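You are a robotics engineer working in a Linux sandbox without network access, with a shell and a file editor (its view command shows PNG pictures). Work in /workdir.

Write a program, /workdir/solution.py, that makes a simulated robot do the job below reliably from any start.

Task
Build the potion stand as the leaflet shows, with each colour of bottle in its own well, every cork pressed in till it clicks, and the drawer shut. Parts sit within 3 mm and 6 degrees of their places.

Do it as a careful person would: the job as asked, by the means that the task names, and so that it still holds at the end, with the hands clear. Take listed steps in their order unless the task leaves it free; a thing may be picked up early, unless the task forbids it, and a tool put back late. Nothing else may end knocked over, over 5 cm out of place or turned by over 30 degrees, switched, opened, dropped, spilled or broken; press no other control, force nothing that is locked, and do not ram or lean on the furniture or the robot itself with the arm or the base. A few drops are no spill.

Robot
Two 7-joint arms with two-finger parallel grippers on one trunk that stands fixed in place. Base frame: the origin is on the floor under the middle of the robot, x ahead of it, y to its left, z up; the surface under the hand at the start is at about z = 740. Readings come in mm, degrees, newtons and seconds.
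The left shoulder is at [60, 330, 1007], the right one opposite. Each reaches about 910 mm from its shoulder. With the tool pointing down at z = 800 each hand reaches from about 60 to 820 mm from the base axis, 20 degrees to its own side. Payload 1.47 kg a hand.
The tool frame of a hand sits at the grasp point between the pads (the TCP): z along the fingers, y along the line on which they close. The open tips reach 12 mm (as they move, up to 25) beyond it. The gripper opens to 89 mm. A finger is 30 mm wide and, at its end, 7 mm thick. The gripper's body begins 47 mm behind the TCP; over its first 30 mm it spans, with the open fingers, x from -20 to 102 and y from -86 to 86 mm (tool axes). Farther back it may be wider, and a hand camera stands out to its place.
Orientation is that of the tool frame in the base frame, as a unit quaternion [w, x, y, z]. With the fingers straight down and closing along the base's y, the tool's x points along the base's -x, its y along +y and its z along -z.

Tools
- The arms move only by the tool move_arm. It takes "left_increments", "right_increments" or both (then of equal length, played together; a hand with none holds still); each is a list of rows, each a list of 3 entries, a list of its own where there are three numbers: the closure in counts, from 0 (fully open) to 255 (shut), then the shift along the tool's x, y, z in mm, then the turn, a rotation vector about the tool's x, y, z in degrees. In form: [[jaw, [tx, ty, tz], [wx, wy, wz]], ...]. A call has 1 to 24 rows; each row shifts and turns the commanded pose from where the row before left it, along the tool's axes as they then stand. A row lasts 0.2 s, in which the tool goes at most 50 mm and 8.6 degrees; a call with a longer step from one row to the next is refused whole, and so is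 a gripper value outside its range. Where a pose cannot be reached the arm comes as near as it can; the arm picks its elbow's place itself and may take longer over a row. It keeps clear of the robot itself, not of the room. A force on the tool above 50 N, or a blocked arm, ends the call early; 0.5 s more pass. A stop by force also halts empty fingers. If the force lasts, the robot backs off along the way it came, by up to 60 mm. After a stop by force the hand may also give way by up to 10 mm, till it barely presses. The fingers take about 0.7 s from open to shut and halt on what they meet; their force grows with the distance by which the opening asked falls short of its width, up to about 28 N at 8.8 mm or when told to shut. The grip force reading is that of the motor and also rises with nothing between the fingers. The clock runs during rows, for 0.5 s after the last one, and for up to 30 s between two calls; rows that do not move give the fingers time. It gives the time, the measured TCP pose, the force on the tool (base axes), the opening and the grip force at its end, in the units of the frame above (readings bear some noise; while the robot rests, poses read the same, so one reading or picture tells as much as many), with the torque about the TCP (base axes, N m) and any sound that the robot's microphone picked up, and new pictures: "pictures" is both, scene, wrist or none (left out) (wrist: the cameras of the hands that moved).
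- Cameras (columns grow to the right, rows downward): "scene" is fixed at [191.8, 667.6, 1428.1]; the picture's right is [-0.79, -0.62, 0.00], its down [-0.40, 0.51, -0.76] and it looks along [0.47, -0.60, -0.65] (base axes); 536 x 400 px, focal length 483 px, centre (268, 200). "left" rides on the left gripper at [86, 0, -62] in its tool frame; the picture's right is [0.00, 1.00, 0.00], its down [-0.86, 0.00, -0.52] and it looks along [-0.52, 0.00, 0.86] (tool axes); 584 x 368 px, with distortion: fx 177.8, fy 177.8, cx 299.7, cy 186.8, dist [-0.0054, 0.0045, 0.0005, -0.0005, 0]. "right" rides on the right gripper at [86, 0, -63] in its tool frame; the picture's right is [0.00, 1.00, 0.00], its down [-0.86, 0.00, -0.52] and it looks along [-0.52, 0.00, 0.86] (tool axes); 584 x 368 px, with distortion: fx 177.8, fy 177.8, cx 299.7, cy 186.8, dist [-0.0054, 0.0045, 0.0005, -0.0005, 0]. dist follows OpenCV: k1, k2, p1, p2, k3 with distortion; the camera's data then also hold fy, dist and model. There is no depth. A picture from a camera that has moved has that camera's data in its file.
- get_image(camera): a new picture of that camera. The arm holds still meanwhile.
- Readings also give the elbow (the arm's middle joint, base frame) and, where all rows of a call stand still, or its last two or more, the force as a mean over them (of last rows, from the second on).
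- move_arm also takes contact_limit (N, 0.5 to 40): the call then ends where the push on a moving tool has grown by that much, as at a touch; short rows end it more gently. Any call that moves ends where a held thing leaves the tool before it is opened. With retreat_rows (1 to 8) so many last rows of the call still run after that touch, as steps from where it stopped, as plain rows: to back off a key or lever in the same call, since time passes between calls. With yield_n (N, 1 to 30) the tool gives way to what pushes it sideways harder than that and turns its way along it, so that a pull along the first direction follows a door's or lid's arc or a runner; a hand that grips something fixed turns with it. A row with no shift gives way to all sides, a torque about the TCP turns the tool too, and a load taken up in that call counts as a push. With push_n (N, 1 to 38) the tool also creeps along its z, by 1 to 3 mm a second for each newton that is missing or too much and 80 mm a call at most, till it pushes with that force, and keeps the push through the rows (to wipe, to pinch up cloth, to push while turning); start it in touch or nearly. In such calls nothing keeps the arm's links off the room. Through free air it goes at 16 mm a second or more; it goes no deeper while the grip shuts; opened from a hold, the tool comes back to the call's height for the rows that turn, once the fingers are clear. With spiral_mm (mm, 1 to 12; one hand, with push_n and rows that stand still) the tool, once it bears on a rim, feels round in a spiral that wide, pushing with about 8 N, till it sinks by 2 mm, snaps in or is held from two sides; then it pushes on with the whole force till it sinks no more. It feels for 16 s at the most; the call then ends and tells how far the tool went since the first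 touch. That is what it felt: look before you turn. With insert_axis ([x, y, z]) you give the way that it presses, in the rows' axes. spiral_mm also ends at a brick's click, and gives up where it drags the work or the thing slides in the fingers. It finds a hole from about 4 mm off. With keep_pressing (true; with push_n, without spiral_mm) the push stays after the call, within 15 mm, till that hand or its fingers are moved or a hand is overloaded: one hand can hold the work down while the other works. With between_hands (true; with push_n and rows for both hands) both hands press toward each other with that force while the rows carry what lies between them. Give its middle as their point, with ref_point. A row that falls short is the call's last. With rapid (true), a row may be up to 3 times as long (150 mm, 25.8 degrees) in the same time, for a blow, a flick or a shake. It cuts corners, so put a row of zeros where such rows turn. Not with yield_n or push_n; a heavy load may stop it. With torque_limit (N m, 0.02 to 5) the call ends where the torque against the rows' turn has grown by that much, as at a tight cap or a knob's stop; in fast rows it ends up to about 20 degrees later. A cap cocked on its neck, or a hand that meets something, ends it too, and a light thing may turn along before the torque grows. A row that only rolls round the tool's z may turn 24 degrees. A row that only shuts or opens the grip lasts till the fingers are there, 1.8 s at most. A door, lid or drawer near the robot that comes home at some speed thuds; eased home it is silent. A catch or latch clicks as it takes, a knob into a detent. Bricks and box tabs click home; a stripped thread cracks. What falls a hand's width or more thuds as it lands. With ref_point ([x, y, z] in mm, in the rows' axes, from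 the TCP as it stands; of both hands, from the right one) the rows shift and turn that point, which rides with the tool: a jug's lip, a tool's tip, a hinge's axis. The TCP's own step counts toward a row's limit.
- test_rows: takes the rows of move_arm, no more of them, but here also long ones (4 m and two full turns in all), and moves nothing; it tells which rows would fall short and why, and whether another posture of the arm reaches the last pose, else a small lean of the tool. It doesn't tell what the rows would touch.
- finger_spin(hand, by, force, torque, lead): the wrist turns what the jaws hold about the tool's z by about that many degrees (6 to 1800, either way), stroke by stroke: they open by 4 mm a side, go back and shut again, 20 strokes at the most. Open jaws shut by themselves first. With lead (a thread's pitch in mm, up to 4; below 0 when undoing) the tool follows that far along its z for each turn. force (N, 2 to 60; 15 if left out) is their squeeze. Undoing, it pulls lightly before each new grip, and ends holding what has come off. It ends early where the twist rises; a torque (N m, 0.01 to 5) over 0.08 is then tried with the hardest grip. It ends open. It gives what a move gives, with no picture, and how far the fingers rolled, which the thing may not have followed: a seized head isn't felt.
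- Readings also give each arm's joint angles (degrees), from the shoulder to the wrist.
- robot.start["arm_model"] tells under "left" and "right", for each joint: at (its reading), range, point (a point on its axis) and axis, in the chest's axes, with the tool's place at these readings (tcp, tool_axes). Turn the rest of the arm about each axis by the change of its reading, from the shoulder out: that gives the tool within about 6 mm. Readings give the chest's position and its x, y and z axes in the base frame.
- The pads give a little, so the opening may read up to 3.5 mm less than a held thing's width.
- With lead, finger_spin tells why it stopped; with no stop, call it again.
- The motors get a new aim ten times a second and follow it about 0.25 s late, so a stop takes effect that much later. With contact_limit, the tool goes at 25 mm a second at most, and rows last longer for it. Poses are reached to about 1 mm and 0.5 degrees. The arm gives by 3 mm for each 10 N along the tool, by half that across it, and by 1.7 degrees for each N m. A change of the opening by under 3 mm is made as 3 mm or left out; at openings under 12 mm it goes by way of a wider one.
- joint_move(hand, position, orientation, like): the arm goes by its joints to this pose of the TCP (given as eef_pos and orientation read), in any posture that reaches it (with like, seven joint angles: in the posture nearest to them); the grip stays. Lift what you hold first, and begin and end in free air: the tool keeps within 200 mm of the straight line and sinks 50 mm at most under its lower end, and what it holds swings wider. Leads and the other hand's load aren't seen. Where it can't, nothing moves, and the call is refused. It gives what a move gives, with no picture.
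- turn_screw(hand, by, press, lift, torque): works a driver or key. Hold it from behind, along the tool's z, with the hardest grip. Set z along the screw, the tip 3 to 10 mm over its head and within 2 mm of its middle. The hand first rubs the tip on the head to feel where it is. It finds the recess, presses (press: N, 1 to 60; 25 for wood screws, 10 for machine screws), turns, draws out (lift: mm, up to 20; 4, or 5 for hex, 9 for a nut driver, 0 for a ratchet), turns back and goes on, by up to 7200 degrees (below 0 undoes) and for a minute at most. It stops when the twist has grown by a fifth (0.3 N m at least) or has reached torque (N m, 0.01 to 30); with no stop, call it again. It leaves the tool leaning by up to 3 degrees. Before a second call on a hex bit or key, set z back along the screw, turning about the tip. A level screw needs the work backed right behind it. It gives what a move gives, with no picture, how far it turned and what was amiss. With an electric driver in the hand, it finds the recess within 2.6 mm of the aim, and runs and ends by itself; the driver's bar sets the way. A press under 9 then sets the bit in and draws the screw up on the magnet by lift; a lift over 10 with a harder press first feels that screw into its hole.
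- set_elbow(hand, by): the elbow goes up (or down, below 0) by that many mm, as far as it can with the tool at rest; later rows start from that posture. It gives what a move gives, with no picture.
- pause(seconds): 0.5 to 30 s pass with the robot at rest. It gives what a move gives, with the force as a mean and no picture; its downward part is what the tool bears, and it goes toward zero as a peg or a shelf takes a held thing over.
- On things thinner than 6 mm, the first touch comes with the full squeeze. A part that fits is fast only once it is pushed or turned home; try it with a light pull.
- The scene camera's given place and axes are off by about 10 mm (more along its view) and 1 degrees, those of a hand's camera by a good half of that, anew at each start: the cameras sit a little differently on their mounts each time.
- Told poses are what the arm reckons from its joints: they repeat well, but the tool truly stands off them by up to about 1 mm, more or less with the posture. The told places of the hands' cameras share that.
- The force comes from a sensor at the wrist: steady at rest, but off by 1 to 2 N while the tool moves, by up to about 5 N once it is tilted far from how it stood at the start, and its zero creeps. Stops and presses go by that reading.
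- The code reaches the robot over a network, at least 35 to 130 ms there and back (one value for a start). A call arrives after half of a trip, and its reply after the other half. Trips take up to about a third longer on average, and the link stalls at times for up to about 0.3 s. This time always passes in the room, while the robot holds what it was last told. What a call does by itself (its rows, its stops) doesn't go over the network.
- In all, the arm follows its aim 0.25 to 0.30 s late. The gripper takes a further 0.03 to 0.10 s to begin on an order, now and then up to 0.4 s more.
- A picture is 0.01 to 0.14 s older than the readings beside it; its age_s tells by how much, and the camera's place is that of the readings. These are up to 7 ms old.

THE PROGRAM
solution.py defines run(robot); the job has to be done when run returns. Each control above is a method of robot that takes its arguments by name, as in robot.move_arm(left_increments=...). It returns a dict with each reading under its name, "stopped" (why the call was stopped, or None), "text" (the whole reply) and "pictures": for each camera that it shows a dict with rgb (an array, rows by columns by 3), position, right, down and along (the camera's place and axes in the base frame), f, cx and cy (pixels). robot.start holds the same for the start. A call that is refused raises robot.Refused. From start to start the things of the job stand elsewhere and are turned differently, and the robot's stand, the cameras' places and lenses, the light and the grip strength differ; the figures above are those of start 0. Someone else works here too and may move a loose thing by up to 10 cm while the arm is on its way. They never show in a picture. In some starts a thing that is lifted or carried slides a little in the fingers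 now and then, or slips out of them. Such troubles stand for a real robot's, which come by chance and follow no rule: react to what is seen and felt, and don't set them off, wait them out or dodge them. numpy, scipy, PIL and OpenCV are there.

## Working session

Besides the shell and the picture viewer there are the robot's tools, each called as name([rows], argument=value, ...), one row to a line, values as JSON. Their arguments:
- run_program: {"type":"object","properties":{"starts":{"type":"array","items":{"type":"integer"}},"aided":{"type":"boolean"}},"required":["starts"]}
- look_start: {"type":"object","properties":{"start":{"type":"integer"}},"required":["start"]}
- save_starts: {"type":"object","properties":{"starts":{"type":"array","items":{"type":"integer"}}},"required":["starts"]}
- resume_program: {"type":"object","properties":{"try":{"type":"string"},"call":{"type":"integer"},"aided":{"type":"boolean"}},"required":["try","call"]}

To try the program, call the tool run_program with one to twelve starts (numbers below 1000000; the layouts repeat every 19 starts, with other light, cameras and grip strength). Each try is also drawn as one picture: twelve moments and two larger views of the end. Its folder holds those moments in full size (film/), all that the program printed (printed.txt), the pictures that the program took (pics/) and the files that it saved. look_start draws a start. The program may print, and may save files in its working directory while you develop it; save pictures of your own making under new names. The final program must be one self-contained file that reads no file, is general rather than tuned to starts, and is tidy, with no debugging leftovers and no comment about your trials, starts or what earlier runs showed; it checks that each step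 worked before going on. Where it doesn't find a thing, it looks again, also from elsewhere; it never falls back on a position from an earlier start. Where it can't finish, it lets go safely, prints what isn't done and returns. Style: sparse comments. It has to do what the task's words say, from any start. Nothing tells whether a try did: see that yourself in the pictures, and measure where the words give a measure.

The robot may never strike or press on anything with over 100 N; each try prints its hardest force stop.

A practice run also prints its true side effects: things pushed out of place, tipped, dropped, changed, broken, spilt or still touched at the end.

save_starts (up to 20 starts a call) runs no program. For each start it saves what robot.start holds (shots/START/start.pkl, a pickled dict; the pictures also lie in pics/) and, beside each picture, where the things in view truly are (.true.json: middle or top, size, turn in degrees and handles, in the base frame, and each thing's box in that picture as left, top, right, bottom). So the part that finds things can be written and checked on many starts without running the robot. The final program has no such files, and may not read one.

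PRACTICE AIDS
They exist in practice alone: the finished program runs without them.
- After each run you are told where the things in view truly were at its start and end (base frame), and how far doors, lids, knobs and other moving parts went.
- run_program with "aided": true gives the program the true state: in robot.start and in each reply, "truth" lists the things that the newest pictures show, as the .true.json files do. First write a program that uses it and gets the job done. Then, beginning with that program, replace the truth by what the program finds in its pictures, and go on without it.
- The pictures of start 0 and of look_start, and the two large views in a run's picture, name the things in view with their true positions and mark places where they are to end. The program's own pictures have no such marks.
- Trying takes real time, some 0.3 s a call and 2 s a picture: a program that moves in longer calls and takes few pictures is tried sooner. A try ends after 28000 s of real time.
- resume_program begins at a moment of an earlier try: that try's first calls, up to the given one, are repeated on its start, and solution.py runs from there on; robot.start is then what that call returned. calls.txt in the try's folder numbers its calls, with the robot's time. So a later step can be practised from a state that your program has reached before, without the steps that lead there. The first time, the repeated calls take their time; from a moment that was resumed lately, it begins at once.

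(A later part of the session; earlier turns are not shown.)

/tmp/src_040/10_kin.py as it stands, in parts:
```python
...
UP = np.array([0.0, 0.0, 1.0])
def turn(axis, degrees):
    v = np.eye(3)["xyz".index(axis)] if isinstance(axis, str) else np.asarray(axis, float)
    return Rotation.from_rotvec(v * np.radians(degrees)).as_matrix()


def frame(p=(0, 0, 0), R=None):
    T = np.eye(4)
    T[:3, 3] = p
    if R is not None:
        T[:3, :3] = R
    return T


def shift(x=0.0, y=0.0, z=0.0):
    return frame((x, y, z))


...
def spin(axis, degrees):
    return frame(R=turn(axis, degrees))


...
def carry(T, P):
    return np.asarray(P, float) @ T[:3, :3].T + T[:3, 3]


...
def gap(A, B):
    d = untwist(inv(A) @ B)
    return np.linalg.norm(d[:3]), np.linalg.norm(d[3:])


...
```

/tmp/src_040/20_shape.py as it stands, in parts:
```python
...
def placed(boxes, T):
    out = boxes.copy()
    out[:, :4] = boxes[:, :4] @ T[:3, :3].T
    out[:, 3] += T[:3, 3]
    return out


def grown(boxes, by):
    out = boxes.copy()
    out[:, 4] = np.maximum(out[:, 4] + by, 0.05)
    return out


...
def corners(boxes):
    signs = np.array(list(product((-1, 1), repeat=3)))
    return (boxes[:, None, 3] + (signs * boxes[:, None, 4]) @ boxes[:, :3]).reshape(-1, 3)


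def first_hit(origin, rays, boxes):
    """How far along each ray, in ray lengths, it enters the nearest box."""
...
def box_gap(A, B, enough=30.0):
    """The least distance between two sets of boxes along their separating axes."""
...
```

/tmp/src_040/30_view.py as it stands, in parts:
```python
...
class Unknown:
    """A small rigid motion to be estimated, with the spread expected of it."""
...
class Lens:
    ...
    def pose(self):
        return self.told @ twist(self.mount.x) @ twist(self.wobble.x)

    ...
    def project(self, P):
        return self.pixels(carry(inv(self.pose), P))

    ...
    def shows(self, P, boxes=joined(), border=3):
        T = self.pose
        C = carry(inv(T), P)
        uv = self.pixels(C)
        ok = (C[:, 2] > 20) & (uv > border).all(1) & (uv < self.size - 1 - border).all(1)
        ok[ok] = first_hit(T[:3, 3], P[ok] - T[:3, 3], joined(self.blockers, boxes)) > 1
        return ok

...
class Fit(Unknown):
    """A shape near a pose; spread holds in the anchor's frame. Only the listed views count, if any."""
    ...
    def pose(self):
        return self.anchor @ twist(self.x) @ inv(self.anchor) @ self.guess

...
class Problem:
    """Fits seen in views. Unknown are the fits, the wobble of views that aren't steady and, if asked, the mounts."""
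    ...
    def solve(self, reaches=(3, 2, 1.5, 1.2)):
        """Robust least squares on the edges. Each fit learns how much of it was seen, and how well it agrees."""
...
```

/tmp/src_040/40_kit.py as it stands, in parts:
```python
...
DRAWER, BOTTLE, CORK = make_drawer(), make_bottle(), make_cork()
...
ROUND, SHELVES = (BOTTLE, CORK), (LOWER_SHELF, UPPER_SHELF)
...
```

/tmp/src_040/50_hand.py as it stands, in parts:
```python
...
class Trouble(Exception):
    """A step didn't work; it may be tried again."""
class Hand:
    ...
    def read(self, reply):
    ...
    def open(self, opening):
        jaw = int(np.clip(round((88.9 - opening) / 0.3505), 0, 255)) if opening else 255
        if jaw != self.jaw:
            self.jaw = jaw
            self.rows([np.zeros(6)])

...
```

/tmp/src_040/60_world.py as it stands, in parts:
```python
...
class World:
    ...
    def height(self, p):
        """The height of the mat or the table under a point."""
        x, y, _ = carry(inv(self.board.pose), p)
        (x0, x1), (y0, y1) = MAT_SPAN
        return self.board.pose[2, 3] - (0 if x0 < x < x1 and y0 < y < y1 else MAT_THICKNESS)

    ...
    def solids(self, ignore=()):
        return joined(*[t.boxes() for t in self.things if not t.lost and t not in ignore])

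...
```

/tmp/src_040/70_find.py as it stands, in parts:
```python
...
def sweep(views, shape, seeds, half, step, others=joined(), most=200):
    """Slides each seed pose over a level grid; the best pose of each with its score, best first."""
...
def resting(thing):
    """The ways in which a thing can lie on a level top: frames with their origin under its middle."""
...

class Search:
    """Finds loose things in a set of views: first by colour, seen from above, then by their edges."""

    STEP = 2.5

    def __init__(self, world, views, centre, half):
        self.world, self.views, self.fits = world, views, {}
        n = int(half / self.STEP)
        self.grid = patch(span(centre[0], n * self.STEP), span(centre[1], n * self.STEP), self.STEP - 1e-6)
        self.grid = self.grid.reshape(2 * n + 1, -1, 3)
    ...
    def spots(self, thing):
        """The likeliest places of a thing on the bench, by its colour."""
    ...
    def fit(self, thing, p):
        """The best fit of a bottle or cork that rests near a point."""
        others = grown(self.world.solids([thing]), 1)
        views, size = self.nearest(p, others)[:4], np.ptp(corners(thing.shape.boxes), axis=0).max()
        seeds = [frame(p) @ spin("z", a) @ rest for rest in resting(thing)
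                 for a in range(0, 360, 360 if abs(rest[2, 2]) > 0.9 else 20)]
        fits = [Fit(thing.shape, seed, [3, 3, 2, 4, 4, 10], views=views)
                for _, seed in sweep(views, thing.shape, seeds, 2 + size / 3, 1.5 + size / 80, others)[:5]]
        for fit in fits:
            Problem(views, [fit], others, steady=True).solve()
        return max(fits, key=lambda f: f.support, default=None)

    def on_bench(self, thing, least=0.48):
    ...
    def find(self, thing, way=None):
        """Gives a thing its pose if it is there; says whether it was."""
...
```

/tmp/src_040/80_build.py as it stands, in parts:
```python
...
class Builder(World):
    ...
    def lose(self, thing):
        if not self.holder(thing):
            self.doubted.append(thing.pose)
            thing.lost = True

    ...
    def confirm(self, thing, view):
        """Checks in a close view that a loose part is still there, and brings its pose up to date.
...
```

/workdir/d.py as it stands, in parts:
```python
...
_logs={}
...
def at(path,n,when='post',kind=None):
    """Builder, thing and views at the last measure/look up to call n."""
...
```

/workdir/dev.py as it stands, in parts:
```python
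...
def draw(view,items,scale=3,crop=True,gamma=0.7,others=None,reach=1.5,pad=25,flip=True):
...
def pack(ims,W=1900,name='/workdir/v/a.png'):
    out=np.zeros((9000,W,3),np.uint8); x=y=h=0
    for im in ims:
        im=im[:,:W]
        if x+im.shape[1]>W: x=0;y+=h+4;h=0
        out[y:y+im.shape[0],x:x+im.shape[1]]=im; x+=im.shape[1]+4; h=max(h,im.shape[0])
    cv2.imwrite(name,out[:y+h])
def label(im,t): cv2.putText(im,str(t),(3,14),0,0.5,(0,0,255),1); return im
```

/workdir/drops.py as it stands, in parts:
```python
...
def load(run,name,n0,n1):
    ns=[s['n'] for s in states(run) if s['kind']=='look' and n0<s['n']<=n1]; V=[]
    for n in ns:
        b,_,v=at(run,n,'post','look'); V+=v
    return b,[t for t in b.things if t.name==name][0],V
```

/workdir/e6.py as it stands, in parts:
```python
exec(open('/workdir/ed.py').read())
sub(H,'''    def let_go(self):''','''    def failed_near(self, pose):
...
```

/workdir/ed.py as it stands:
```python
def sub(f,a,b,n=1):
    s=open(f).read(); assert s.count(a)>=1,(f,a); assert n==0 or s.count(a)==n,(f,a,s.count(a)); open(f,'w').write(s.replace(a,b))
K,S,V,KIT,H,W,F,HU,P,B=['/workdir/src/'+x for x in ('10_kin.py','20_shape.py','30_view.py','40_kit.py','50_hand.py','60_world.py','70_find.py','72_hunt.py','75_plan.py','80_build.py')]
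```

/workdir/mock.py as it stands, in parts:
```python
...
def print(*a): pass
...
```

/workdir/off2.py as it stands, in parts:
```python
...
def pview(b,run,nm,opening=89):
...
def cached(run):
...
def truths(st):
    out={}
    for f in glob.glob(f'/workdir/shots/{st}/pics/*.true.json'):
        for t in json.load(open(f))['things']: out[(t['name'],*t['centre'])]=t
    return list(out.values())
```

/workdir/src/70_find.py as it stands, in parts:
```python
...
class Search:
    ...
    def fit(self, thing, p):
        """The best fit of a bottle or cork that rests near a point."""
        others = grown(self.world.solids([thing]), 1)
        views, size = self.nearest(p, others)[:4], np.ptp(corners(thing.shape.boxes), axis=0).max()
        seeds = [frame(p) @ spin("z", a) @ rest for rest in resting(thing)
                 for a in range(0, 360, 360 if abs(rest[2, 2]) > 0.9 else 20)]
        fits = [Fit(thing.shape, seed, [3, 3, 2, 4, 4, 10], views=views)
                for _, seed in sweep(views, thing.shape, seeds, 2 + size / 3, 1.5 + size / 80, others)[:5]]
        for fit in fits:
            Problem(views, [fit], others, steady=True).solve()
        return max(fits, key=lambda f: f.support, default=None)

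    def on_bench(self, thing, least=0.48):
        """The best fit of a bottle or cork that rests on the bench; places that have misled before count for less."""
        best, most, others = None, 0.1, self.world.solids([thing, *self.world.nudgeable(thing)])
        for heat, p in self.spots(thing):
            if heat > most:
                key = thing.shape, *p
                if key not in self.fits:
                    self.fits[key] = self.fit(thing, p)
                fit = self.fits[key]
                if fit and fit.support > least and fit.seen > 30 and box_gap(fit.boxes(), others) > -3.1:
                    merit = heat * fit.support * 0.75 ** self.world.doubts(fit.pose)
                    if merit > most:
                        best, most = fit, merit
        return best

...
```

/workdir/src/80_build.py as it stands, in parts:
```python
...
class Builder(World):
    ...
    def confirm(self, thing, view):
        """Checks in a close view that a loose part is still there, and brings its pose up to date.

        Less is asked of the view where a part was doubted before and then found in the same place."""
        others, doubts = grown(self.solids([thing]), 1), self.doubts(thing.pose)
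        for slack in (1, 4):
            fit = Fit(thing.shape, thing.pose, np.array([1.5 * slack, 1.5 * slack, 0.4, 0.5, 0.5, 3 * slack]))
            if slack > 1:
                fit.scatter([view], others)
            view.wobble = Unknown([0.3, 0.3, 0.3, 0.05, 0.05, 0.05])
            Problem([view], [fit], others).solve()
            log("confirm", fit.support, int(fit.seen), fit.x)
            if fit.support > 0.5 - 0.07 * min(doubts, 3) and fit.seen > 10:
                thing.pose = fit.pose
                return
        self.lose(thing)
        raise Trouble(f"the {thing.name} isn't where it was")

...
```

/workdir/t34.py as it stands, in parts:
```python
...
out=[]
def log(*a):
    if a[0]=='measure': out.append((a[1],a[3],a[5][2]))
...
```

View /workdir/v/a.png

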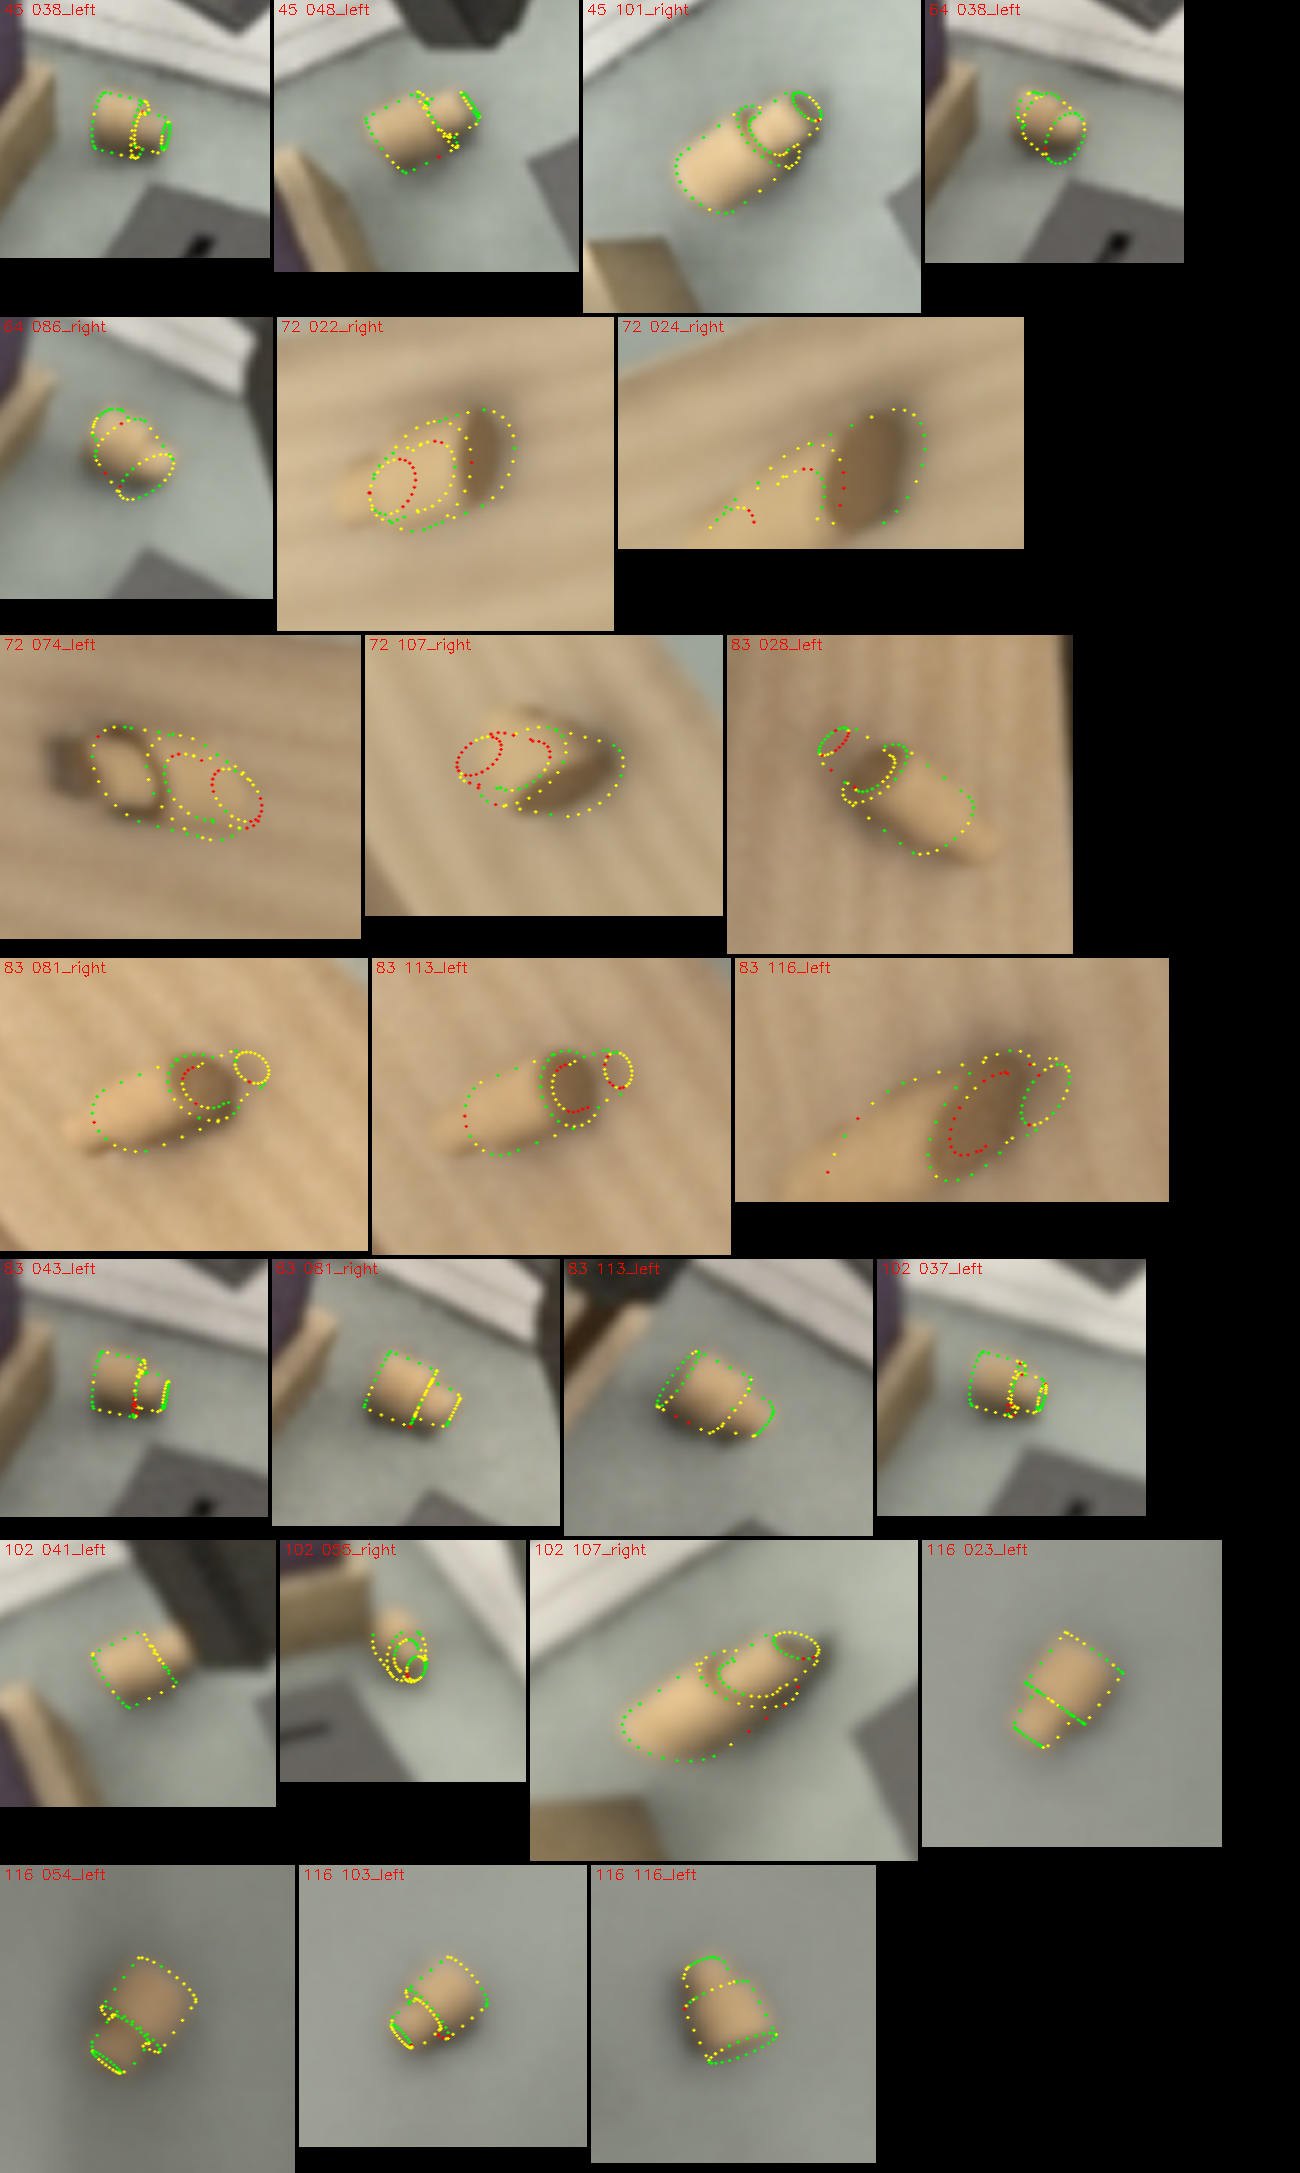

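```bash
cd /workdir && grep -n "def first_hit" -A16 src/20_shape.py; grep -n "def drum" -A6 src/20_shape.py; python - <<'EOF'
exec(open('/workdir/ed.py').read())
sub(F,'''class Search:
''','''class Hues:
    """The hues that some views show round a point, apart from those of known things."""

    DISC = np.array([c for c in product(np.linspace(-1, 1, 35), repeat=2) if np.hypot(*c) <= 1])

    def __init__(self, views, p, radius, others):
        self.samples = []
        for view in views:
            eye = view.pose[:3, 3]
            P = p + radius * self.DISC @ np.linalg.svd([p - eye])[2][1:]
            P = P[view.shows(P) & (first_hit(eye, P - eye, others) > 2)]
            if len(P) > 60:
                rgb = cv2.remap(view.image, np.float32([view.project(P)]), None, cv2.INTER_LINEAR)[0]
                hue = np.log((rgb[:, ::2] + 6) / (rgb[:, 1:2] + 6))
                self.samples.append((eye, P - eye, (hue - hue.mean(0)) / np.sqrt(hue.var(0).sum() + 1e-5)))

    def contrast(self, boxes):
        """From 0 to 1, how much of their spread the outline of these solids explains."""
        total = 0.0
        for eye, rays, hue in self.samples:
            inside = first_hit(eye, rays, boxes) < 2
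            total += ((inside @ hue / len(hue)) ** 2).sum() / (inside.var() + 1e-3)
        return total / max(len(self.samples), 1)


class Search:
''')
sub(F,'''        """The best fit of a bottle or cork that rests near a point."""
''','''        """The best fit, by edges and by hue, of a bottle or cork that rests near a point."""
''')
sub(F,'''        fits = [Fit(thing.shape, seed, [3, 3, 2, 4, 4, 10], views=views)
                for _, seed in sweep(views, thing.shape, seeds, 2 + size / 3, 1.5 + size / 80, others)[:5]]
        for fit in fits:
            Problem(views, [fit], others, steady=True).solve()
        return max(fits, key=lambda f: f.support, default=None)
''','''        hues = Hues(views, p + 0.3 * size * UP, 6 + size, others)

        def merit(edges, pose):
            boxes = placed(thing.shape.boxes, pose)
            return edges + hues.contrast(boxes) - 0.004 * (corners(boxes)[:, 2].min() - p[2]) ** 2

        seeds = sweep(views, thing.shape, seeds, 11 + size / 7, 1.5 + size / 80, others)
        fits = [Fit(thing.shape, seed, [3, 3, 2, 4, 4, 10], views=views)
                for _, seed in sorted(seeds, key=lambda s: -merit(3 * s[0], s[1]))[:6]]
        for fit in fits:
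            Problem(views, [fit], others, steady=True).solve()
        return max(fits, key=lambda f: merit(f.support, f.pose), default=None)
''')
EOF
cat > t97.py <<'EOF'
# Search.fit, old and new, at the spot and at jittered spots
exec(open('d.py').read()); exec(open('off2.py').read())
src=open('/tmp/src_040/70_find.py').read(); ns=dict(globals()); exec(src,ns); old=ns['Search'].fit
D=pickle.load(open('/tmp/ds/feat.pkl','rb')); runs=sorted({d['run'] for d in D})[int(sys.argv[1])::2]; out=[]; rng=np.random.default_rng(0)
for run in runs:
    b,V=cached(run)
    for d in D:
        if d['run']!=run: continue
        cork=d['truth']['name']=='cork'
        if not cork and rng.random()>.3: continue
        c=min(b.corks if cork else b.bottles,key=lambda c:1e9 if c.lost else gap(c.pose,d['found'])[0]); S=Search(b,V,d['p'],30)
        ax=d['ax'] if cork else d['found'][:3,2]
        for j in range(2):
            p=d['p']+j*np.r_[rng.uniform(-4,4,2),0]; r=[]
            for f in old,Search.fit:
                t=time.time(); fit=f(S,c,p); T=fit.pose
                r.append((T[:3,2]@ax>.9 and np.linalg.norm(carry(T,(0,0,2.2 if cork else 23))-d['truth']['centre'])<7,fit.support,time.time()-t,np.degrees(np.arccos(min(1,T[:3,2]@ax)))))
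            out.append((run,cork,d['wood'],j,d['truth']['centre'],r))
pickle.dump(out,open(f'/tmp/ds/r{sys.argv[1]}.pkl','wb'))
EOF
cat > t98.py <<'EOF'
import pickle,numpy as np
O=[o for k in (0,1) for o in pickle.load(open(f'/tmp/ds/r{k}.pkl','rb'))]
for cork in True,False:
  for wood in False,True:
    E=[o for o in O if o[1]==cork and o[2]==wood]
    for k,nm in enumerate(('old','new')):
        bad=[o for o in E if not o[5][k][0]]; good=[o[5][k] for o in E if o[5][k][0]]
        print('cork' if cork else 'bottle','wood' if wood else 'mat',nm,len(E),'wrong',len(bad),'weak',sum(g[1]<.48 for g in good),'sup',np.mean([g[1] for g in good]).round(3),'t',np.mean([g[2] for g in good]).round(2),'ang',np.percentile([g[3] for g in good],[50,95,100]).round(1),[(o[0][9:],o[3],round(float(o[5][k][1]),2)) for o in bad])
EOF
export OMP_NUM_THREADS=1 OPENBLAS_NUM_THREADS=1; (python t97.py 0 & python t97.py 1; wait); python t98.py
```

```text
37:def first_hit(origin, rays, boxes):
38-    """How far along each ray, in ray lengths, it enters the nearest box."""
39-    if not len(boxes):
40-        return np.full(len(rays), np.inf)
41-    if len(rays) > 2000:
42-        return np.concatenate([first_hit(origin, rays[i:i + 2000], boxes) for i in range(0, len(rays), 2000)])
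43-    o = np.einsum("mij,mj->im", boxes[:, :3], origin - boxes[:, 3])
44-    near, far = 0.0, np.inf
45-    for k in range(3):
46-        d = 1 / (rays @ boxes[:, k].T + 1e-12)
47-        middle, half = -o[k] * d, boxes[:, 4, k] * np.abs(d)
48-        near, far = np.maximum(near, middle - half), np.minimum(far, middle + half)
49-    return np.where(near < far, near, np.inf).min(1)
50-
51-
52-def point_gaps(P, boxes):
53-    axes = boxes[:, :3].transpose(1, 0, 2)
28:def drum(r, z, T=np.eye(4)):
29-    return joined(*[box((-r, r), (-0.41 * r, 0.41 * r), z, T @ spin("z", a)) for a in (0, 45, 90, 135)])
30-
31-
32-def corners(boxes):
33-    signs = np.array(list(product((-1, 1), repeat=3)))
34-    return (boxes[:, None, 3] + (signs * boxes[:, None, 4]) @ boxes[:, :3]).reshape(-1, 3)
cork mat old 522 wrong 2 weak 0 sup 0.663 t 0.39 ang [1.3 3.7 7.7] [('64', 0, 0.59), ('64', 1, 0.59)]
cork mat new 522 wrong 2 weak 0 sup 0.663 t 0.5 ang [1.3 3.7 8. ] [('64', 0, 0.55), ('64', 1, 0.54)]
cork wood old 104 wrong 4 weak 0 sup 0.619 t 0.38 ang [ 1.8  5.  13.6] [('53', 1, 0.5), ('83', 0, 0.48), ('58', 1, 0.45), ('72', 0, 0.47)]
cork wood new 104 wrong 0 weak 0 sup 0.621 t 0.5 ang [1.8 5.5 8.8] []
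bottle mat old 174 wrong 0 weak 0 sup 0.764 t 0.73 ang [0.  0.2 0.5] []
bottle mat new 174 wrong 0 weak 0 sup 0.765 t 0.64 ang [0.1 0.2 1. ] []
bottle wood old 36 wrong 0 weak 0 sup 0.674 t 0.69 ang [0.1 1.2 1.7] []
bottle wood new 36 wrong 0 weak 0 sup 0.674 t 0.64 ang [0.1 0.9 1.7] []
```

```bash
cd /workdir && cat > t99.py <<'EOF'
# believed pose against a fresh single-view fit, in the close views before picks
exec(open('d.py').read()); exec(open('off2.py').read())
def rate(b,thing,view,T):
    size=np.ptp(corners(thing.shape.boxes),axis=0).max(); others=grown(b.solids([thing]),1)
    p=corners(placed(thing.shape.boxes,T)).mean(0); p[2]=b.height(p)
    fit=Fit(thing.shape,T,[1.5,1.5,.4,.5,.5,3]); view.wobble=Unknown([.3,.3,.3,.05,.05,.05]); Problem([view],[fit],others).solve()
    rival=Search(b,[view],p,10).fit(thing,p); h=Hues([view],p+.3*size*UP,6+size,others)
    if rival is None: return None
    return [round(float(x),2) for x in (fit.support,h.contrast(placed(thing.shape.boxes,fit.pose)),rival.support,h.contrast(placed(thing.shape.boxes,rival.pose)),fit.pose[:3,2]@rival.pose[:3,2],fit.pose[2,2],b.board.pose[2,3]-p[2])]
if sys.argv[1]=='0':
    b,V=cached('041_start116'); c=min(b.corks,key=lambda c:np.linalg.norm(c.pose[:3,3]-(500,168,750)))
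    for t in b.parts:
        if t.shape is not CORK: t.lost=True
    print('116',c.pose[:3,2],rate(b,c,pview(b,'041_start116','679_left',30),c.pose))
out=[]; rng=np.random.default_rng(1)
for run in sorted(os.path.basename(os.path.dirname(f)) for f in glob.glob('runs/03[1239]_*/states.pkl'))[int(sys.argv[1])::2]:
    L=open(f'runs/{run}/trace.txt').read().splitlines(); name=None; ok=None
    ST=states(run); states_=states; states=lambda r:ST
    for l in L:
        w=l.split()
        if len(w)>2 and w[2]=='pick': name=next((n for n in [t.name for t in Builder.__new__(Builder).__dict__.get('things',[])] if 0),None) or l.split('pick ')[1].split(' tilt')[0][:-2]
        if len(w)>2 and w[2]=='confirm' and name and 'bottle' in name:
            b,_,V=at(run,int(w[0][1:]),kind='look'); th=next(t for t in b.things if t.name==name); name=None
            r=rate(b,th,V[0],th.pose); wrong=None
            if th.shape is CORK and abs(th.pose[2,2])<.3:
                mid=carry(th.pose,(0,0,4)); wrong=[rate(b,th,V[0],T) for T in (shift(mid[0],mid[1],mid[2]-6),th.pose@shift(z=5)@spin('x',180)@shift(z=-5),frame(mid)@spin('z',90)@frame(-mid)@th.pose)]
            out.append((run,w[0],th.shape is CORK,r,wrong))
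    states=states_; _logs.clear()
pickle.dump(out,open(f'/tmp/ds/cf{sys.argv[1]}.pkl','wb'))
EOF
export OMP_NUM_THREADS=1 OPENBLAS_NUM_THREADS=1; (timeout 550 python t99.py 0 & timeout 550 python t99.py 1; wait); python - <<'EOF'
import pickle,numpy as np
O=[o for k in (0,1) for o in pickle.load(open(f'/tmp/ds/cf{k}.pkl','rb'))]
print(len(O),sum(o[2] for o in O),'no rival',sum(o[3] is None for o in O))
for o in O:
    r=o[3]
    if r and r[4]<.87 and r[0]>.4: print(o[0],o[1],'cork' if o[2] else 'bottle',r,round(r[2]+r[3]-r[0]-r[1],2))
for k in range(3):
    W=[o[4][k] for o in O if o[4] and o[4][k] and o[3][0]>.5]; P=[w for w in W if w[0]>.5]
    print(k,len(W),'pass now',len(P),sorted(round(w[2]+w[3]-w[0]-w[1],2) for w in P))
EOF
```

```text
 116 [0.01 0.03 1.  ] [0.57, 0.82, 0.77, 0.88, -0.04, 1.0, 0.0]
280 146 no rival 0
032_start64 [779 cork [0.47, 0.49, 0.69, 0.87, -0.34, -0.02, 0.0] 0.6
032_start64 [830 cork [0.5, 0.51, 0.77, 0.89, 0.04, -0.09, 0.0] 0.65
032_start68 [613 bottle [0.64, 0.26, 0.56, 0.17, -0.97, -0.08, 6.0] -0.17
033_start76 [371 bottle [0.68, 0.2, 0.57, 0.28, -0.99, -0.06, 6.0] -0.03
033_start73 [424 bottle [0.61, 0.34, 0.48, 0.38, -0.99, -0.08, 6.0] -0.09
0 133 pass now 85 [0.15, 0.16, 0.17, 0.17, 0.17, 0.18, 0.19, 0.19, 0.2, 0.2, 0.2, 0.21, 0.21, 0.21, 0.22, 0.22, 0.23, 0.24, 0.24, 0.25, 0.25, 0.25, 0.25, 0.25, 0.25, 0.25, 0.25, 0.26, 0.26, 0.26, 0.26, 0.26, 0.27, 0.28, 0.28, 0.28, 0.29, 0.29, 0.29, 0.29, 0.3, 0.3, 0.3, 0.3, 0.31, 0.31, 0.31, 0.31, 0.32, 0.32, 0.32, 0.32, 0.33, 0.33, 0.33, 0.34, 0.34, 0.34, 0.35, 0.35, 0.35, 0.35, 0.35, 0.36, 0.36, 0.37, 0.38, 0.38, 0.39, 0.39, 0.39, 0.39, 0.39, 0.39, 0.39, 0.4, 0.4, 0.41, 0.41, 0.41, 0.42, 0.43, 0.43, 0.45, 0.45]
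1 133 pass now 53 [0.17, 0.21, 0.24, 0.25, 0.25, 0.26, 0.27, 0.28, 0.29, 0.29, 0.29, 0.3, 0.31, 0.31, 0.31, 0.33, 0.33, 0.35, 0.36, 0.37, 0.38, 0.38, 0.39, 0.41, 0.43, 0.45, 0.45, 0.47, 0.49, 0.5, 0.5, 0.5, 0.51, 0.51, 0.51, 0.52, 0.53, 0.54, 0.54, 0.55, 0.55, 0.55, 0.55, 0.56, 0.56, 0.56, 0.56, 0.57, 0.57, 0.59, 0.6, 0.6, 0.62]
2 133 pass now 19 [0.19, 0.25, 0.25, 0.38, 0.43, 0.45, 0.45, 0.46, 0.47, 0.5, 0.5, 0.5, 0.51, 0.51, 0.55, 0.56, 0.56, 0.58, 0.62]
```

```bash
cd /workdir && python - <<'EOF'
exec(open('/workdir/ed.py').read())
s=open(F).read()
a=s.index('class Hues:'); b_=s.index('class Search:')
s=s[:a]+'''class Hues:
    """The hues that some views show where a shape rests, apart from those of known things."""

    DISC = np.array([c for c in product(np.linspace(-1, 1, 35), repeat=2) if np.hypot(*c) <= 1])

    def __init__(self, views, shape, p, others):
        self.shape, self.samples, size = shape, [], np.ptp(corners(shape.boxes), axis=0).max()
        for view in views:
            eye = view.pose[:3, 3]
            P = p + 0.3 * size * UP + (6 + size) * self.DISC @ np.linalg.svd([p - eye])[2][1:]
            P = P[view.shows(P) & (first_hit(eye, P - eye, others) > 2)]
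            if len(P) > 60:
                rgb = cv2.remap(view.image, np.float32([view.project(P)]), None, cv2.INTER_LINEAR)[0]
                hue = np.log((rgb[:, ::2] + 6) / (rgb[:, 1:2] + 6))
                self.samples.append((eye, P - eye, (hue - hue.mean(0)) / np.sqrt(hue.var(0).sum() + 1e-5)))

    def contrast(self, pose):
        """From 0 to 1, how much of their spread the shape's outline explains in this pose."""
        total = 0.0
        for eye, rays, hue in self.samples:
            inside = first_hit(eye, rays, placed(self.shape.boxes, pose)) < 2
            total += ((inside @ hue / len(hue)) ** 2).sum() / (inside.var() + 1e-3)
        return total / max(len(self.samples), 1)


'''+s[b_:]
open(F,'w').write(s)
sub(F,'''        hues = Hues(views, p + 0.3 * size * UP, 6 + size, others)

        def merit(edges, pose):
            boxes = placed(thing.shape.boxes, pose)
            return edges + hues.contrast(boxes) - 0.004 * (corners(boxes)[:, 2].min() - p[2]) ** 2
''','''        hues = Hues(views, thing.shape, p, others)

        def merit(edges, pose):
            afloat = corners(placed(thing.shape.boxes, pose))[:, 2].min() - p[2]
            return edges + hues.contrast(pose) - 0.004 * afloat ** 2
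''')
sub(F,'''        fits = [Fit(thing.shape, seed, [3, 3, 2, 4, 4, 10], views=views)
''','''        fits = [Fit(thing.shape, seed, [3, 3, 0.5 * len(views), 4, 4, 10], views=views)
''')
sub(F,'''    def on_bench(self, thing, least=0.48):
''','''    def rival(self, thing, fit):
        """A fit of a bottle or cork on the bench that is turned otherwise than this one and clearly better; or None."""
        P, others = corners(fit.boxes()), grown(self.world.solids([thing]), 1)
        p = np.r_[P.mean(0)[:2], self.world.height(P.mean(0))]
        new = self.fit(thing, p) if P[:, 2].min() < p[2] + 3 else None
        if new and new.pose[:3, 2] @ fit.pose[:3, 2] < 0.9 and box_gap(new.boxes(), others) > -4:
            hues = Hues(self.views, thing.shape, p, others)
            if new.support + hues.contrast(new.pose) > fit.support + hues.contrast(fit.pose) + 0.1:
                return new
        return None

    def on_bench(self, thing, least=0.48):
''')
sub(B,'''                thing.pose = fit.pose
                return
        self.lose(thing)
''','''                rival = thing.shape in ROUND and Search(self, [view], fit.pose[:3, 3], 10).rival(thing, fit)
                thing.pose = (rival or fit).pose
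                if rival:
                    raise Trouble(f"the {thing.name} is turned otherwise than was thought")
                return
        self.lose(thing)
''')
EOF
cat > t100.py <<'EOF'
# the whole search for bottles and corks on recorded surveys, against what the earlier build found
exec(open('d.py').read()); exec(open('off2.py').read())
for run in open('/tmp/ds/list').read().split()[int(sys.argv[1])::2]:
    b,V=cached(run); old={t:(t.pose,t.lost) for t in b.bottles+b.corks}; TR=[t for t in truths(run.split('start')[1]) if t['name']=='cork']
    for t in old: t.pose,t.lost=None,True
    with contextlib.redirect_stdout(io.StringIO()):
        for g in b.bottles,b.corks:
            S=Search(b,V,carry(b.board.pose,(-30,20,0)),430)
            for t in g: S.find(t)
    same=lambda A,B_:gap(A,B_)[0]<3 and A[:3,2]@B_[:3,2]>.96
    true=lambda T:round(min(np.linalg.norm(carry(T,(0,0,2.2))-t['centre']) for t in TR))
    for g in b.bottles,b.corks:
        N=[t.pose for t in g if not t.lost]; O=[old[t][0] for t in g if not old[t][1]]
        for tag,A,B_ in ('only new',N,O),('only old',O,N):
            for T in A:
                if not any(same(T,U) for U in B_): print(run,tag,'cork' if g is b.corks else 'bottle',T[:3,3],T[:3,2],'to truth',true(T),len(N),len(O),flush=True)
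EOF
export OMP_NUM_THREADS=1 OPENBLAS_NUM_THREADS=1; (python t100.py 0 & python t100.py 1; wait) | sort
```

```text
Traceback (most recent call last):
  File "/workdir/t100.py", line 16, in <module>
    if not any(same(T,U) for U in B_): print(run,tag,'cork' if g is b.corks else 'bottle',T[:3,3],T[:3,2],'to truth',true(T),len(N),len(O),flush=True)
                                       ~~~~~^^^^^^^^^^^^^^^^^^^^^^^^^^^^^^^^^^^^^^^^^^^^^^^^^^^^^^^^^^^^^^^^^^^^^^^^^^^^^^^^^^^^^^^^^^^^^^^^^^^^^^^^^^
  File "harness.py", line 51, in print
    _bi.print(f'[{TAPE.n} {TAPE.clock:.0f}s]' if TAPE else '', *[round(float(x), 2) if isinstance(x, (float, np.floating)) else x for x in a], flush=True, **k)
    ~~~~~~~~~^^^^^^^^^^^^^^^^^^^^^^^^^^^^^^^^^^^^^^^^^^^^^^^^^^^^^^^^^^^^^^^^^^^^^^^^^^^^^^^^^^^^^^^^^^^^^^^^^^^^^^^^^^^^^^^^^^^^^^^^^^^^^^^^^^^^^^^^^^^^^^^^^^
TypeError: print() got multiple values for keyword argument 'flush'
Traceback (most recent call last):
  File "/workdir/t100.py", line 16, in <module>
    if not any(same(T,U) for U in B_): print(run,tag,'cork' if g is b.corks else 'bottle',T[:3,3],T[:3,2],'to truth',true(T),len(N),len(O),flush=True)
                                       ~~~~~^^^^^^^^^^^^^^^^^^^^^^^^^^^^^^^^^^^^^^^^^^^^^^^^^^^^^^^^^^^^^^^^^^^^^^^^^^^^^^^^^^^^^^^^^^^^^^^^^^^^^^^^^^
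  File "harness.py", line 51, in print
    _bi.print(f'[{TAPE.n} {TAPE.clock:.0f}s]' if TAPE else '', *[round(float(x), 2) if isinstance(x, (float, np.floating)) else x for x in a], flush=True, **k)
    ~~~~~~~~~^^^^^^^^^^^^^^^^^^^^^^^^^^^^^^^^^^^^^^^^^^^^^^^^^^^^^^^^^^^^^^^^^^^^^^^^^^^^^^^^^^^^^^^^^^^^^^^^^^^^^^^^^^^^^^^^^^^^^^^^^^^^^^^^^^^^^^^^^^^^^^^^^^
TypeError: print() got multiple values for keyword argument 'flush'
```

```bash
cd /workdir && sed -i 's/,flush=True)/)/' t100.py && export OMP_NUM_THREADS=1 OPENBLAS_NUM_THREADS=1; (python t100.py 0 & python t100.py 1; wait) | sort
```

```text
Still running in the background as job /tmp/bash_jobs.1000/8b9f5bf4b7fb (pid 15730).
```

```bash
cat /tmp/bash_jobs.1000/8b9f5bf4b7fb/stdout /tmp/bash_jobs.1000/8b9f5bf4b7fb/stderr
```

```text
 031_start58 only new cork [353.78 260.01 746.2 ] [-0.32  0.95 -0.01] to truth 2 5 5
 031_start58 only old cork [355.92 260.07 748.38] [-0.4   0.92 -0.02] to truth 2 5 5
 032_start64 only new cork [755.62  46.69 753.44] [-0.56 -0.83  0.05] to truth 2 5 5
 032_start64 only old cork [756.57  48.78 753.96] [-0.95 -0.32  0.05] to truth 5 5 5
 034_start83 only new cork [461.3  -31.73 753.1 ] [-0.9   0.43  0.05] to truth 183 5 4
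 034_start83 only new cork [754.84  40.47 753.22] [-0.06  1.    0.03] to truth 2 5 4
 034_start83 only old cork [757.93  48.34 753.56] [-0.95 -0.32  0.02] to truth 5 5 4
 040_start102 only new cork [431.28 231.95 746.86] [ 0.88 -0.47 -0.08] to truth 0 4 4
 040_start102 only old cork [461.08 -33.69 748.38] [-0.85  0.52 -0.02] to truth 184 4 4
 041_start116 only new cork [501.08 169.83 753.28] [-0.47 -0.88 -0.  ] to truth 1 5 5
 041_start116 only old cork [497.48 165.96 747.14] [0.01 0.03 1.  ] to truth 6 5 5
```

```bash
cd /workdir && cat > t101.py <<'EOF'
exec(open('d.py').read()); exec(open('off2.py').read()); ims=[]
for run in '040_start102','034_start83':
    b,V=cached(run); c=min(b.corks,key=lambda c:0 if c.lost and run[-1]=='3' else 1e9 if c.lost else np.linalg.norm(c.pose[:3,3]-(461,-32,753))); c.lost=True
    S=Search(b,V,carry(b.board.pose,(-30,20,0)),430)
    for h,p in S.spots(c):
        if np.linalg.norm(p[:2]-(461,-32))<25:
            f=S.fit(c,p); print(run,h,p,f.pose[:3,3],f.pose[:3,2],f.support,f.seen,box_gap(f.boxes(),b.solids([c])))
            ims+=[label(draw(v,[(CORK,f.pose)],6,pad=22,others=grown(b.solids([c]),1)),f"{run[9:]} {v.nm}") for v in f.views]
pack(ims,1600)
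EOF
python t101.py
cat > t102.py <<'EOF'
# the new confirm on recorded close views: right poses must pass, planted wrong ones must be put right or lost
exec(open('d.py').read()); exec(open('off2.py').read())
import collections
def go(b,th,v,T):
    th.pose,th.lost,b.doubted=T,False,[]
    try:
        with contextlib.redirect_stdout(io.StringIO()): b.confirm(th,v)
        return 'pass'
    except Trouble as e: return 'lost' if th.lost else 'turned'
if sys.argv[1]=='0':
    b,V=cached('041_start116'); c=min(b.corks,key=lambda c:np.linalg.norm(c.pose[:3,3]-(500,168,750)))
    for t in b.parts:
        if t.shape is not CORK: t.lost=True
    print('116',go(b,c,pview(b,'041_start116','679_left',30),c.pose),c.pose[:3,3],c.pose[:3,2])
N=collections.Counter(); err=[]
for run in sorted(os.path.basename(os.path.dirname(f)) for f in glob.glob('runs/03[1239]_*/states.pkl'))[int(sys.argv[1])::2]:
    name=None; ST=states(run); states_=states; states=lambda r:ST
    for l in open(f'runs/{run}/trace.txt').read().splitlines():
        w=l.split()
        if len(w)>2 and w[2]=='pick': name=l.split('pick ')[1].split(' tilt')[0][:-2]
        if len(w)>2 and w[2]=='confirm' and name and 'bottle' in name:
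            b,_,V=at(run,int(w[0][1:]),kind='look'); th=next(t for t in b.things if t.name==name); name=None
            r=go(b,th,V[0],th.pose); N[th.shape is CORK,r]+=1; T=th.pose
            if r=='turned': print(run,w[0],th.name,'turned')
            if r=='pass' and th.shape is CORK and abs(T[2,2])<.3:
                mid=carry(T,(0,0,4))
                for U in shift(mid[0],mid[1],mid[2]-6),T@shift(z=5)@spin('x',180)@shift(z=-5):
                    r=go(b,th,V[0],U); N['planted',r]+=1
                    if r=='turned': err.append([*np.abs(th.pose-T)[:3,3],np.degrees(np.arccos(min(1,th.pose[:3,2]@T[:3,2])))])
    states=states_; _logs.clear()
print(dict(N),np.percentile(err,[50,95,100],axis=0))
EOF
export OMP_NUM_THREADS=1 OPENBLAS_NUM_THREADS=1; (timeout 500 python t102.py 0 & timeout 500 python t102.py 1; wait)
```

```text
 040_start102 0.46 [464.39 -31.91 739.84] [460.97 -33.84 748.17] [-0.85  0.52 -0.02] 0.48 137.61 30.0
 034_start83 0.44 [464.14 -33.46 746.61] [461.3  -31.73 753.1 ] [-0.9   0.43  0.05] 0.49 135.18 30.0
 116 turned [499.76 170.96 753.  ] [-0.5  -0.86 -0.02]
 {(False, 'pass'): 60, (False, 'lost'): 5, (True, 'pass'): 71, ('planted', 'turned'): 92, ('planted', 'lost'): 46, (True, 'lost'): 4, ('planted', 'pass'): 2} [[0.44 0.33 0.44 3.67]
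 [1.39 1.9  1.27 7.02]
 [1.98 2.04 3.57 9.04]]
 {(True, 'pass'): 70, ('planted', 'lost'): 36, ('planted', 'turned'): 102, (False, 'pass'): 63, (False, 'lost'): 6, ('planted', 'pass'): 2, (True, 'lost'): 1} [[0.25 0.28 0.36 3.27]
 [1.46 1.23 1.12 7.34]
 [2.63 1.76 2.66 8.33]]
```

View /workdir/v/a.png

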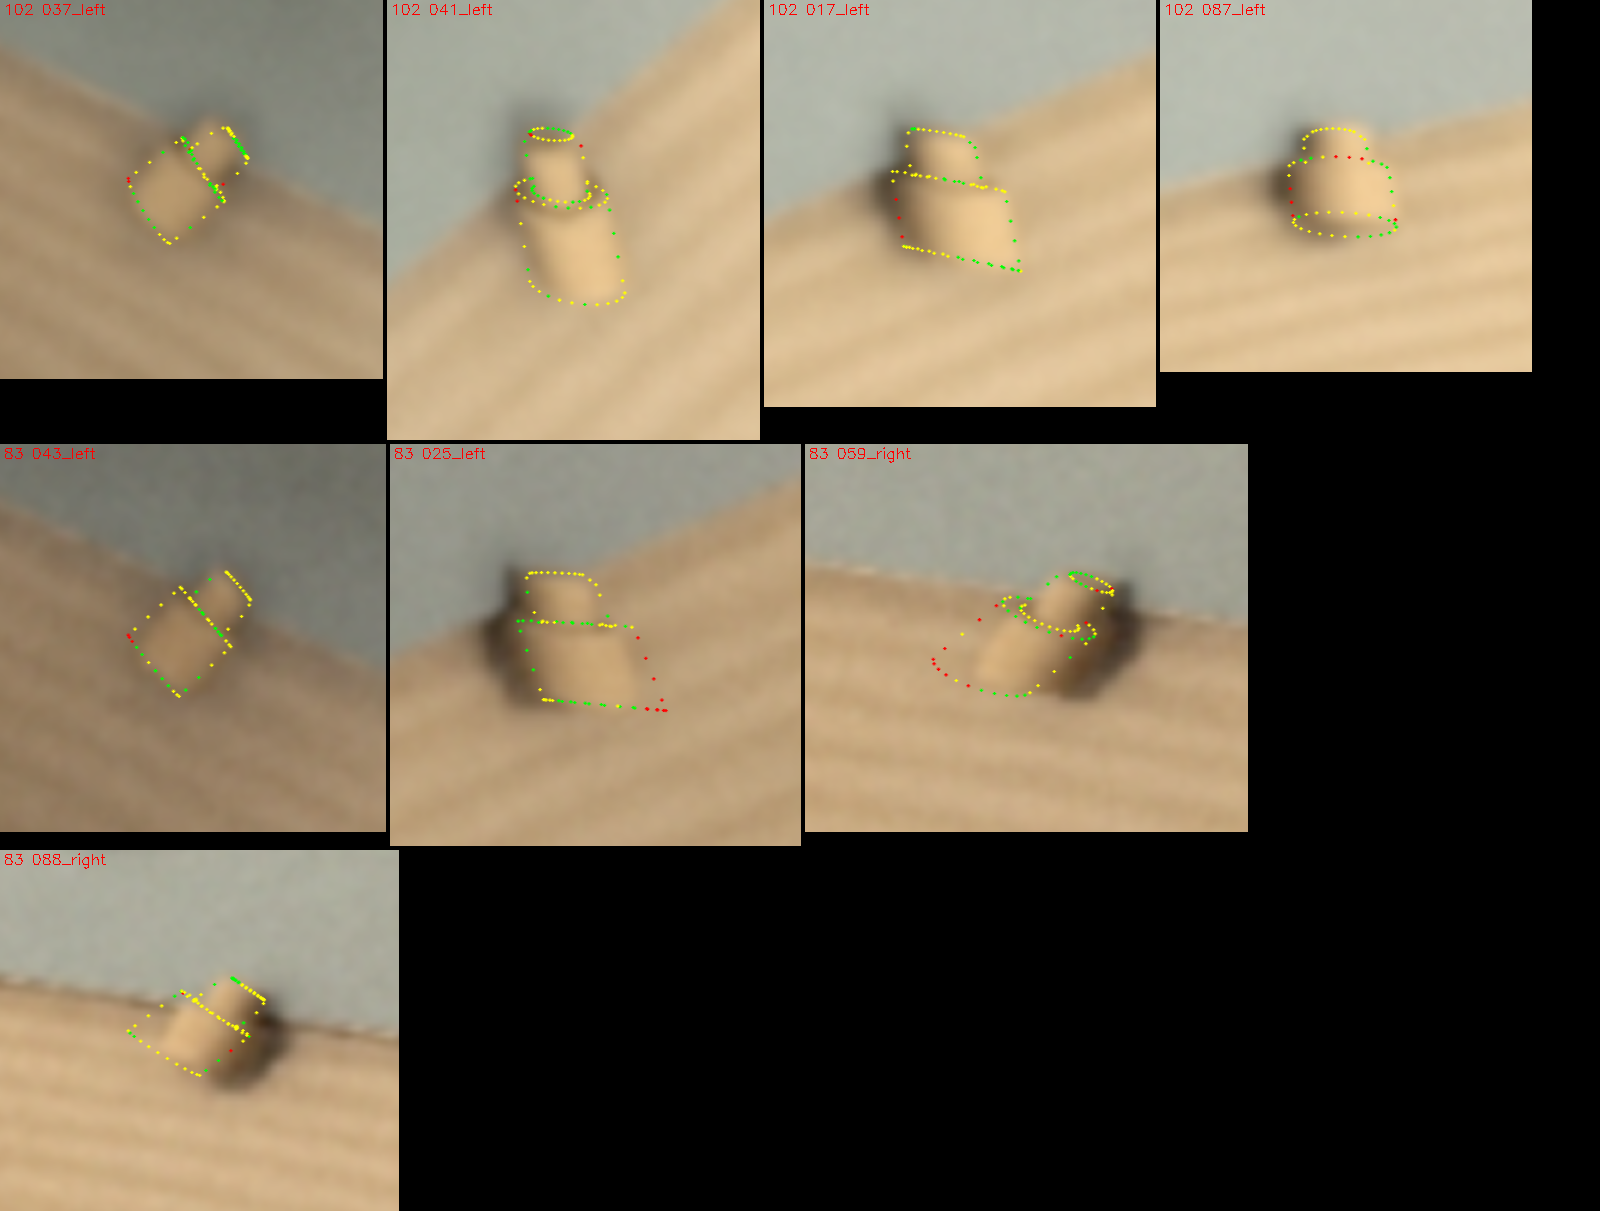

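```bash
cd /workdir && python - <<'EOF'
exec(open('/workdir/ed.py').read())
sub(F,'''        seeds = [frame(p) @ spin("z", a) @ rest for rest in resting(thing)
                 for a in range(0, 360, 360 if abs(rest[2, 2]) > 0.9 else 20)]
''','''        levels = {self.world.height(p + turn("z", a) @ (10, 0, 0)) for a in range(0, 360, 90)}
        seeds = [shift(*p[:2], z) @ spin("z", a) @ rest for z, rest in product(levels, resting(thing))
                 for a in range(0, 360, 360 if abs(rest[2, 2]) > 0.9 else 20)]
''')
sub(F,'''            afloat = corners(placed(thing.shape.boxes, pose))[:, 2].min() - p[2]
            return edges + hues.contrast(pose) - 0.004 * afloat ** 2
''','''            P = corners(placed(thing.shape.boxes, pose))
            return edges + hues.contrast(pose) - 0.004 * (P[:, 2].min() - self.world.height(P.mean(0))) ** 2
''')
EOF
python t101.py; export OMP_NUM_THREADS=1 OPENBLAS_NUM_THREADS=1; (python t97.py 0 & python t97.py 1; wait); python t98.py;  (python t100.py 0 & python t100.py 1; wait) | sort
```

```text
 040_start102 0.46 [464.39 -31.91 739.84] [460.97 -33.84 748.17] [-0.85  0.52 -0.02] 0.48 137.61 30.0
 034_start83 0.44 [464.14 -33.46 746.61] [455.96 -23.16 746.26] [-0.25 -0.97 -0.04] 0.47 135.87 30.0
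cork mat old 522 wrong 2 weak 0 sup 0.663 t 0.36 ang [1.3 3.7 7.7] [('64', 0, 0.59), ('64', 1, 0.59)]
cork mat new 522 wrong 1 weak 0 sup 0.663 t 0.49 ang [ 1.3  3.7 16.2] [('64', 1, 0.54)]
cork wood old 104 wrong 4 weak 0 sup 0.619 t 0.34 ang [ 1.8  5.  13.6] [('53', 1, 0.5), ('83', 0, 0.48), ('58', 1, 0.45), ('72', 0, 0.47)]
cork wood new 104 wrong 0 weak 0 sup 0.621 t 0.53 ang [1.8 5.5 8.8] []
bottle mat old 174 wrong 0 weak 0 sup 0.764 t 0.68 ang [0.  0.2 0.5] []
bottle mat new 174 wrong 0 weak 0 sup 0.765 t 0.63 ang [0.1 0.2 1. ] []
bottle wood old 36 wrong 0 weak 0 sup 0.674 t 0.67 ang [0.1 1.2 1.7] []
bottle wood new 36 wrong 0 weak 0 sup 0.674 t 0.62 ang [0.1 0.9 1.7] []
Still running in the background as job /tmp/bash_jobs.1000/daff41a5fe86 (pid 15801).
```

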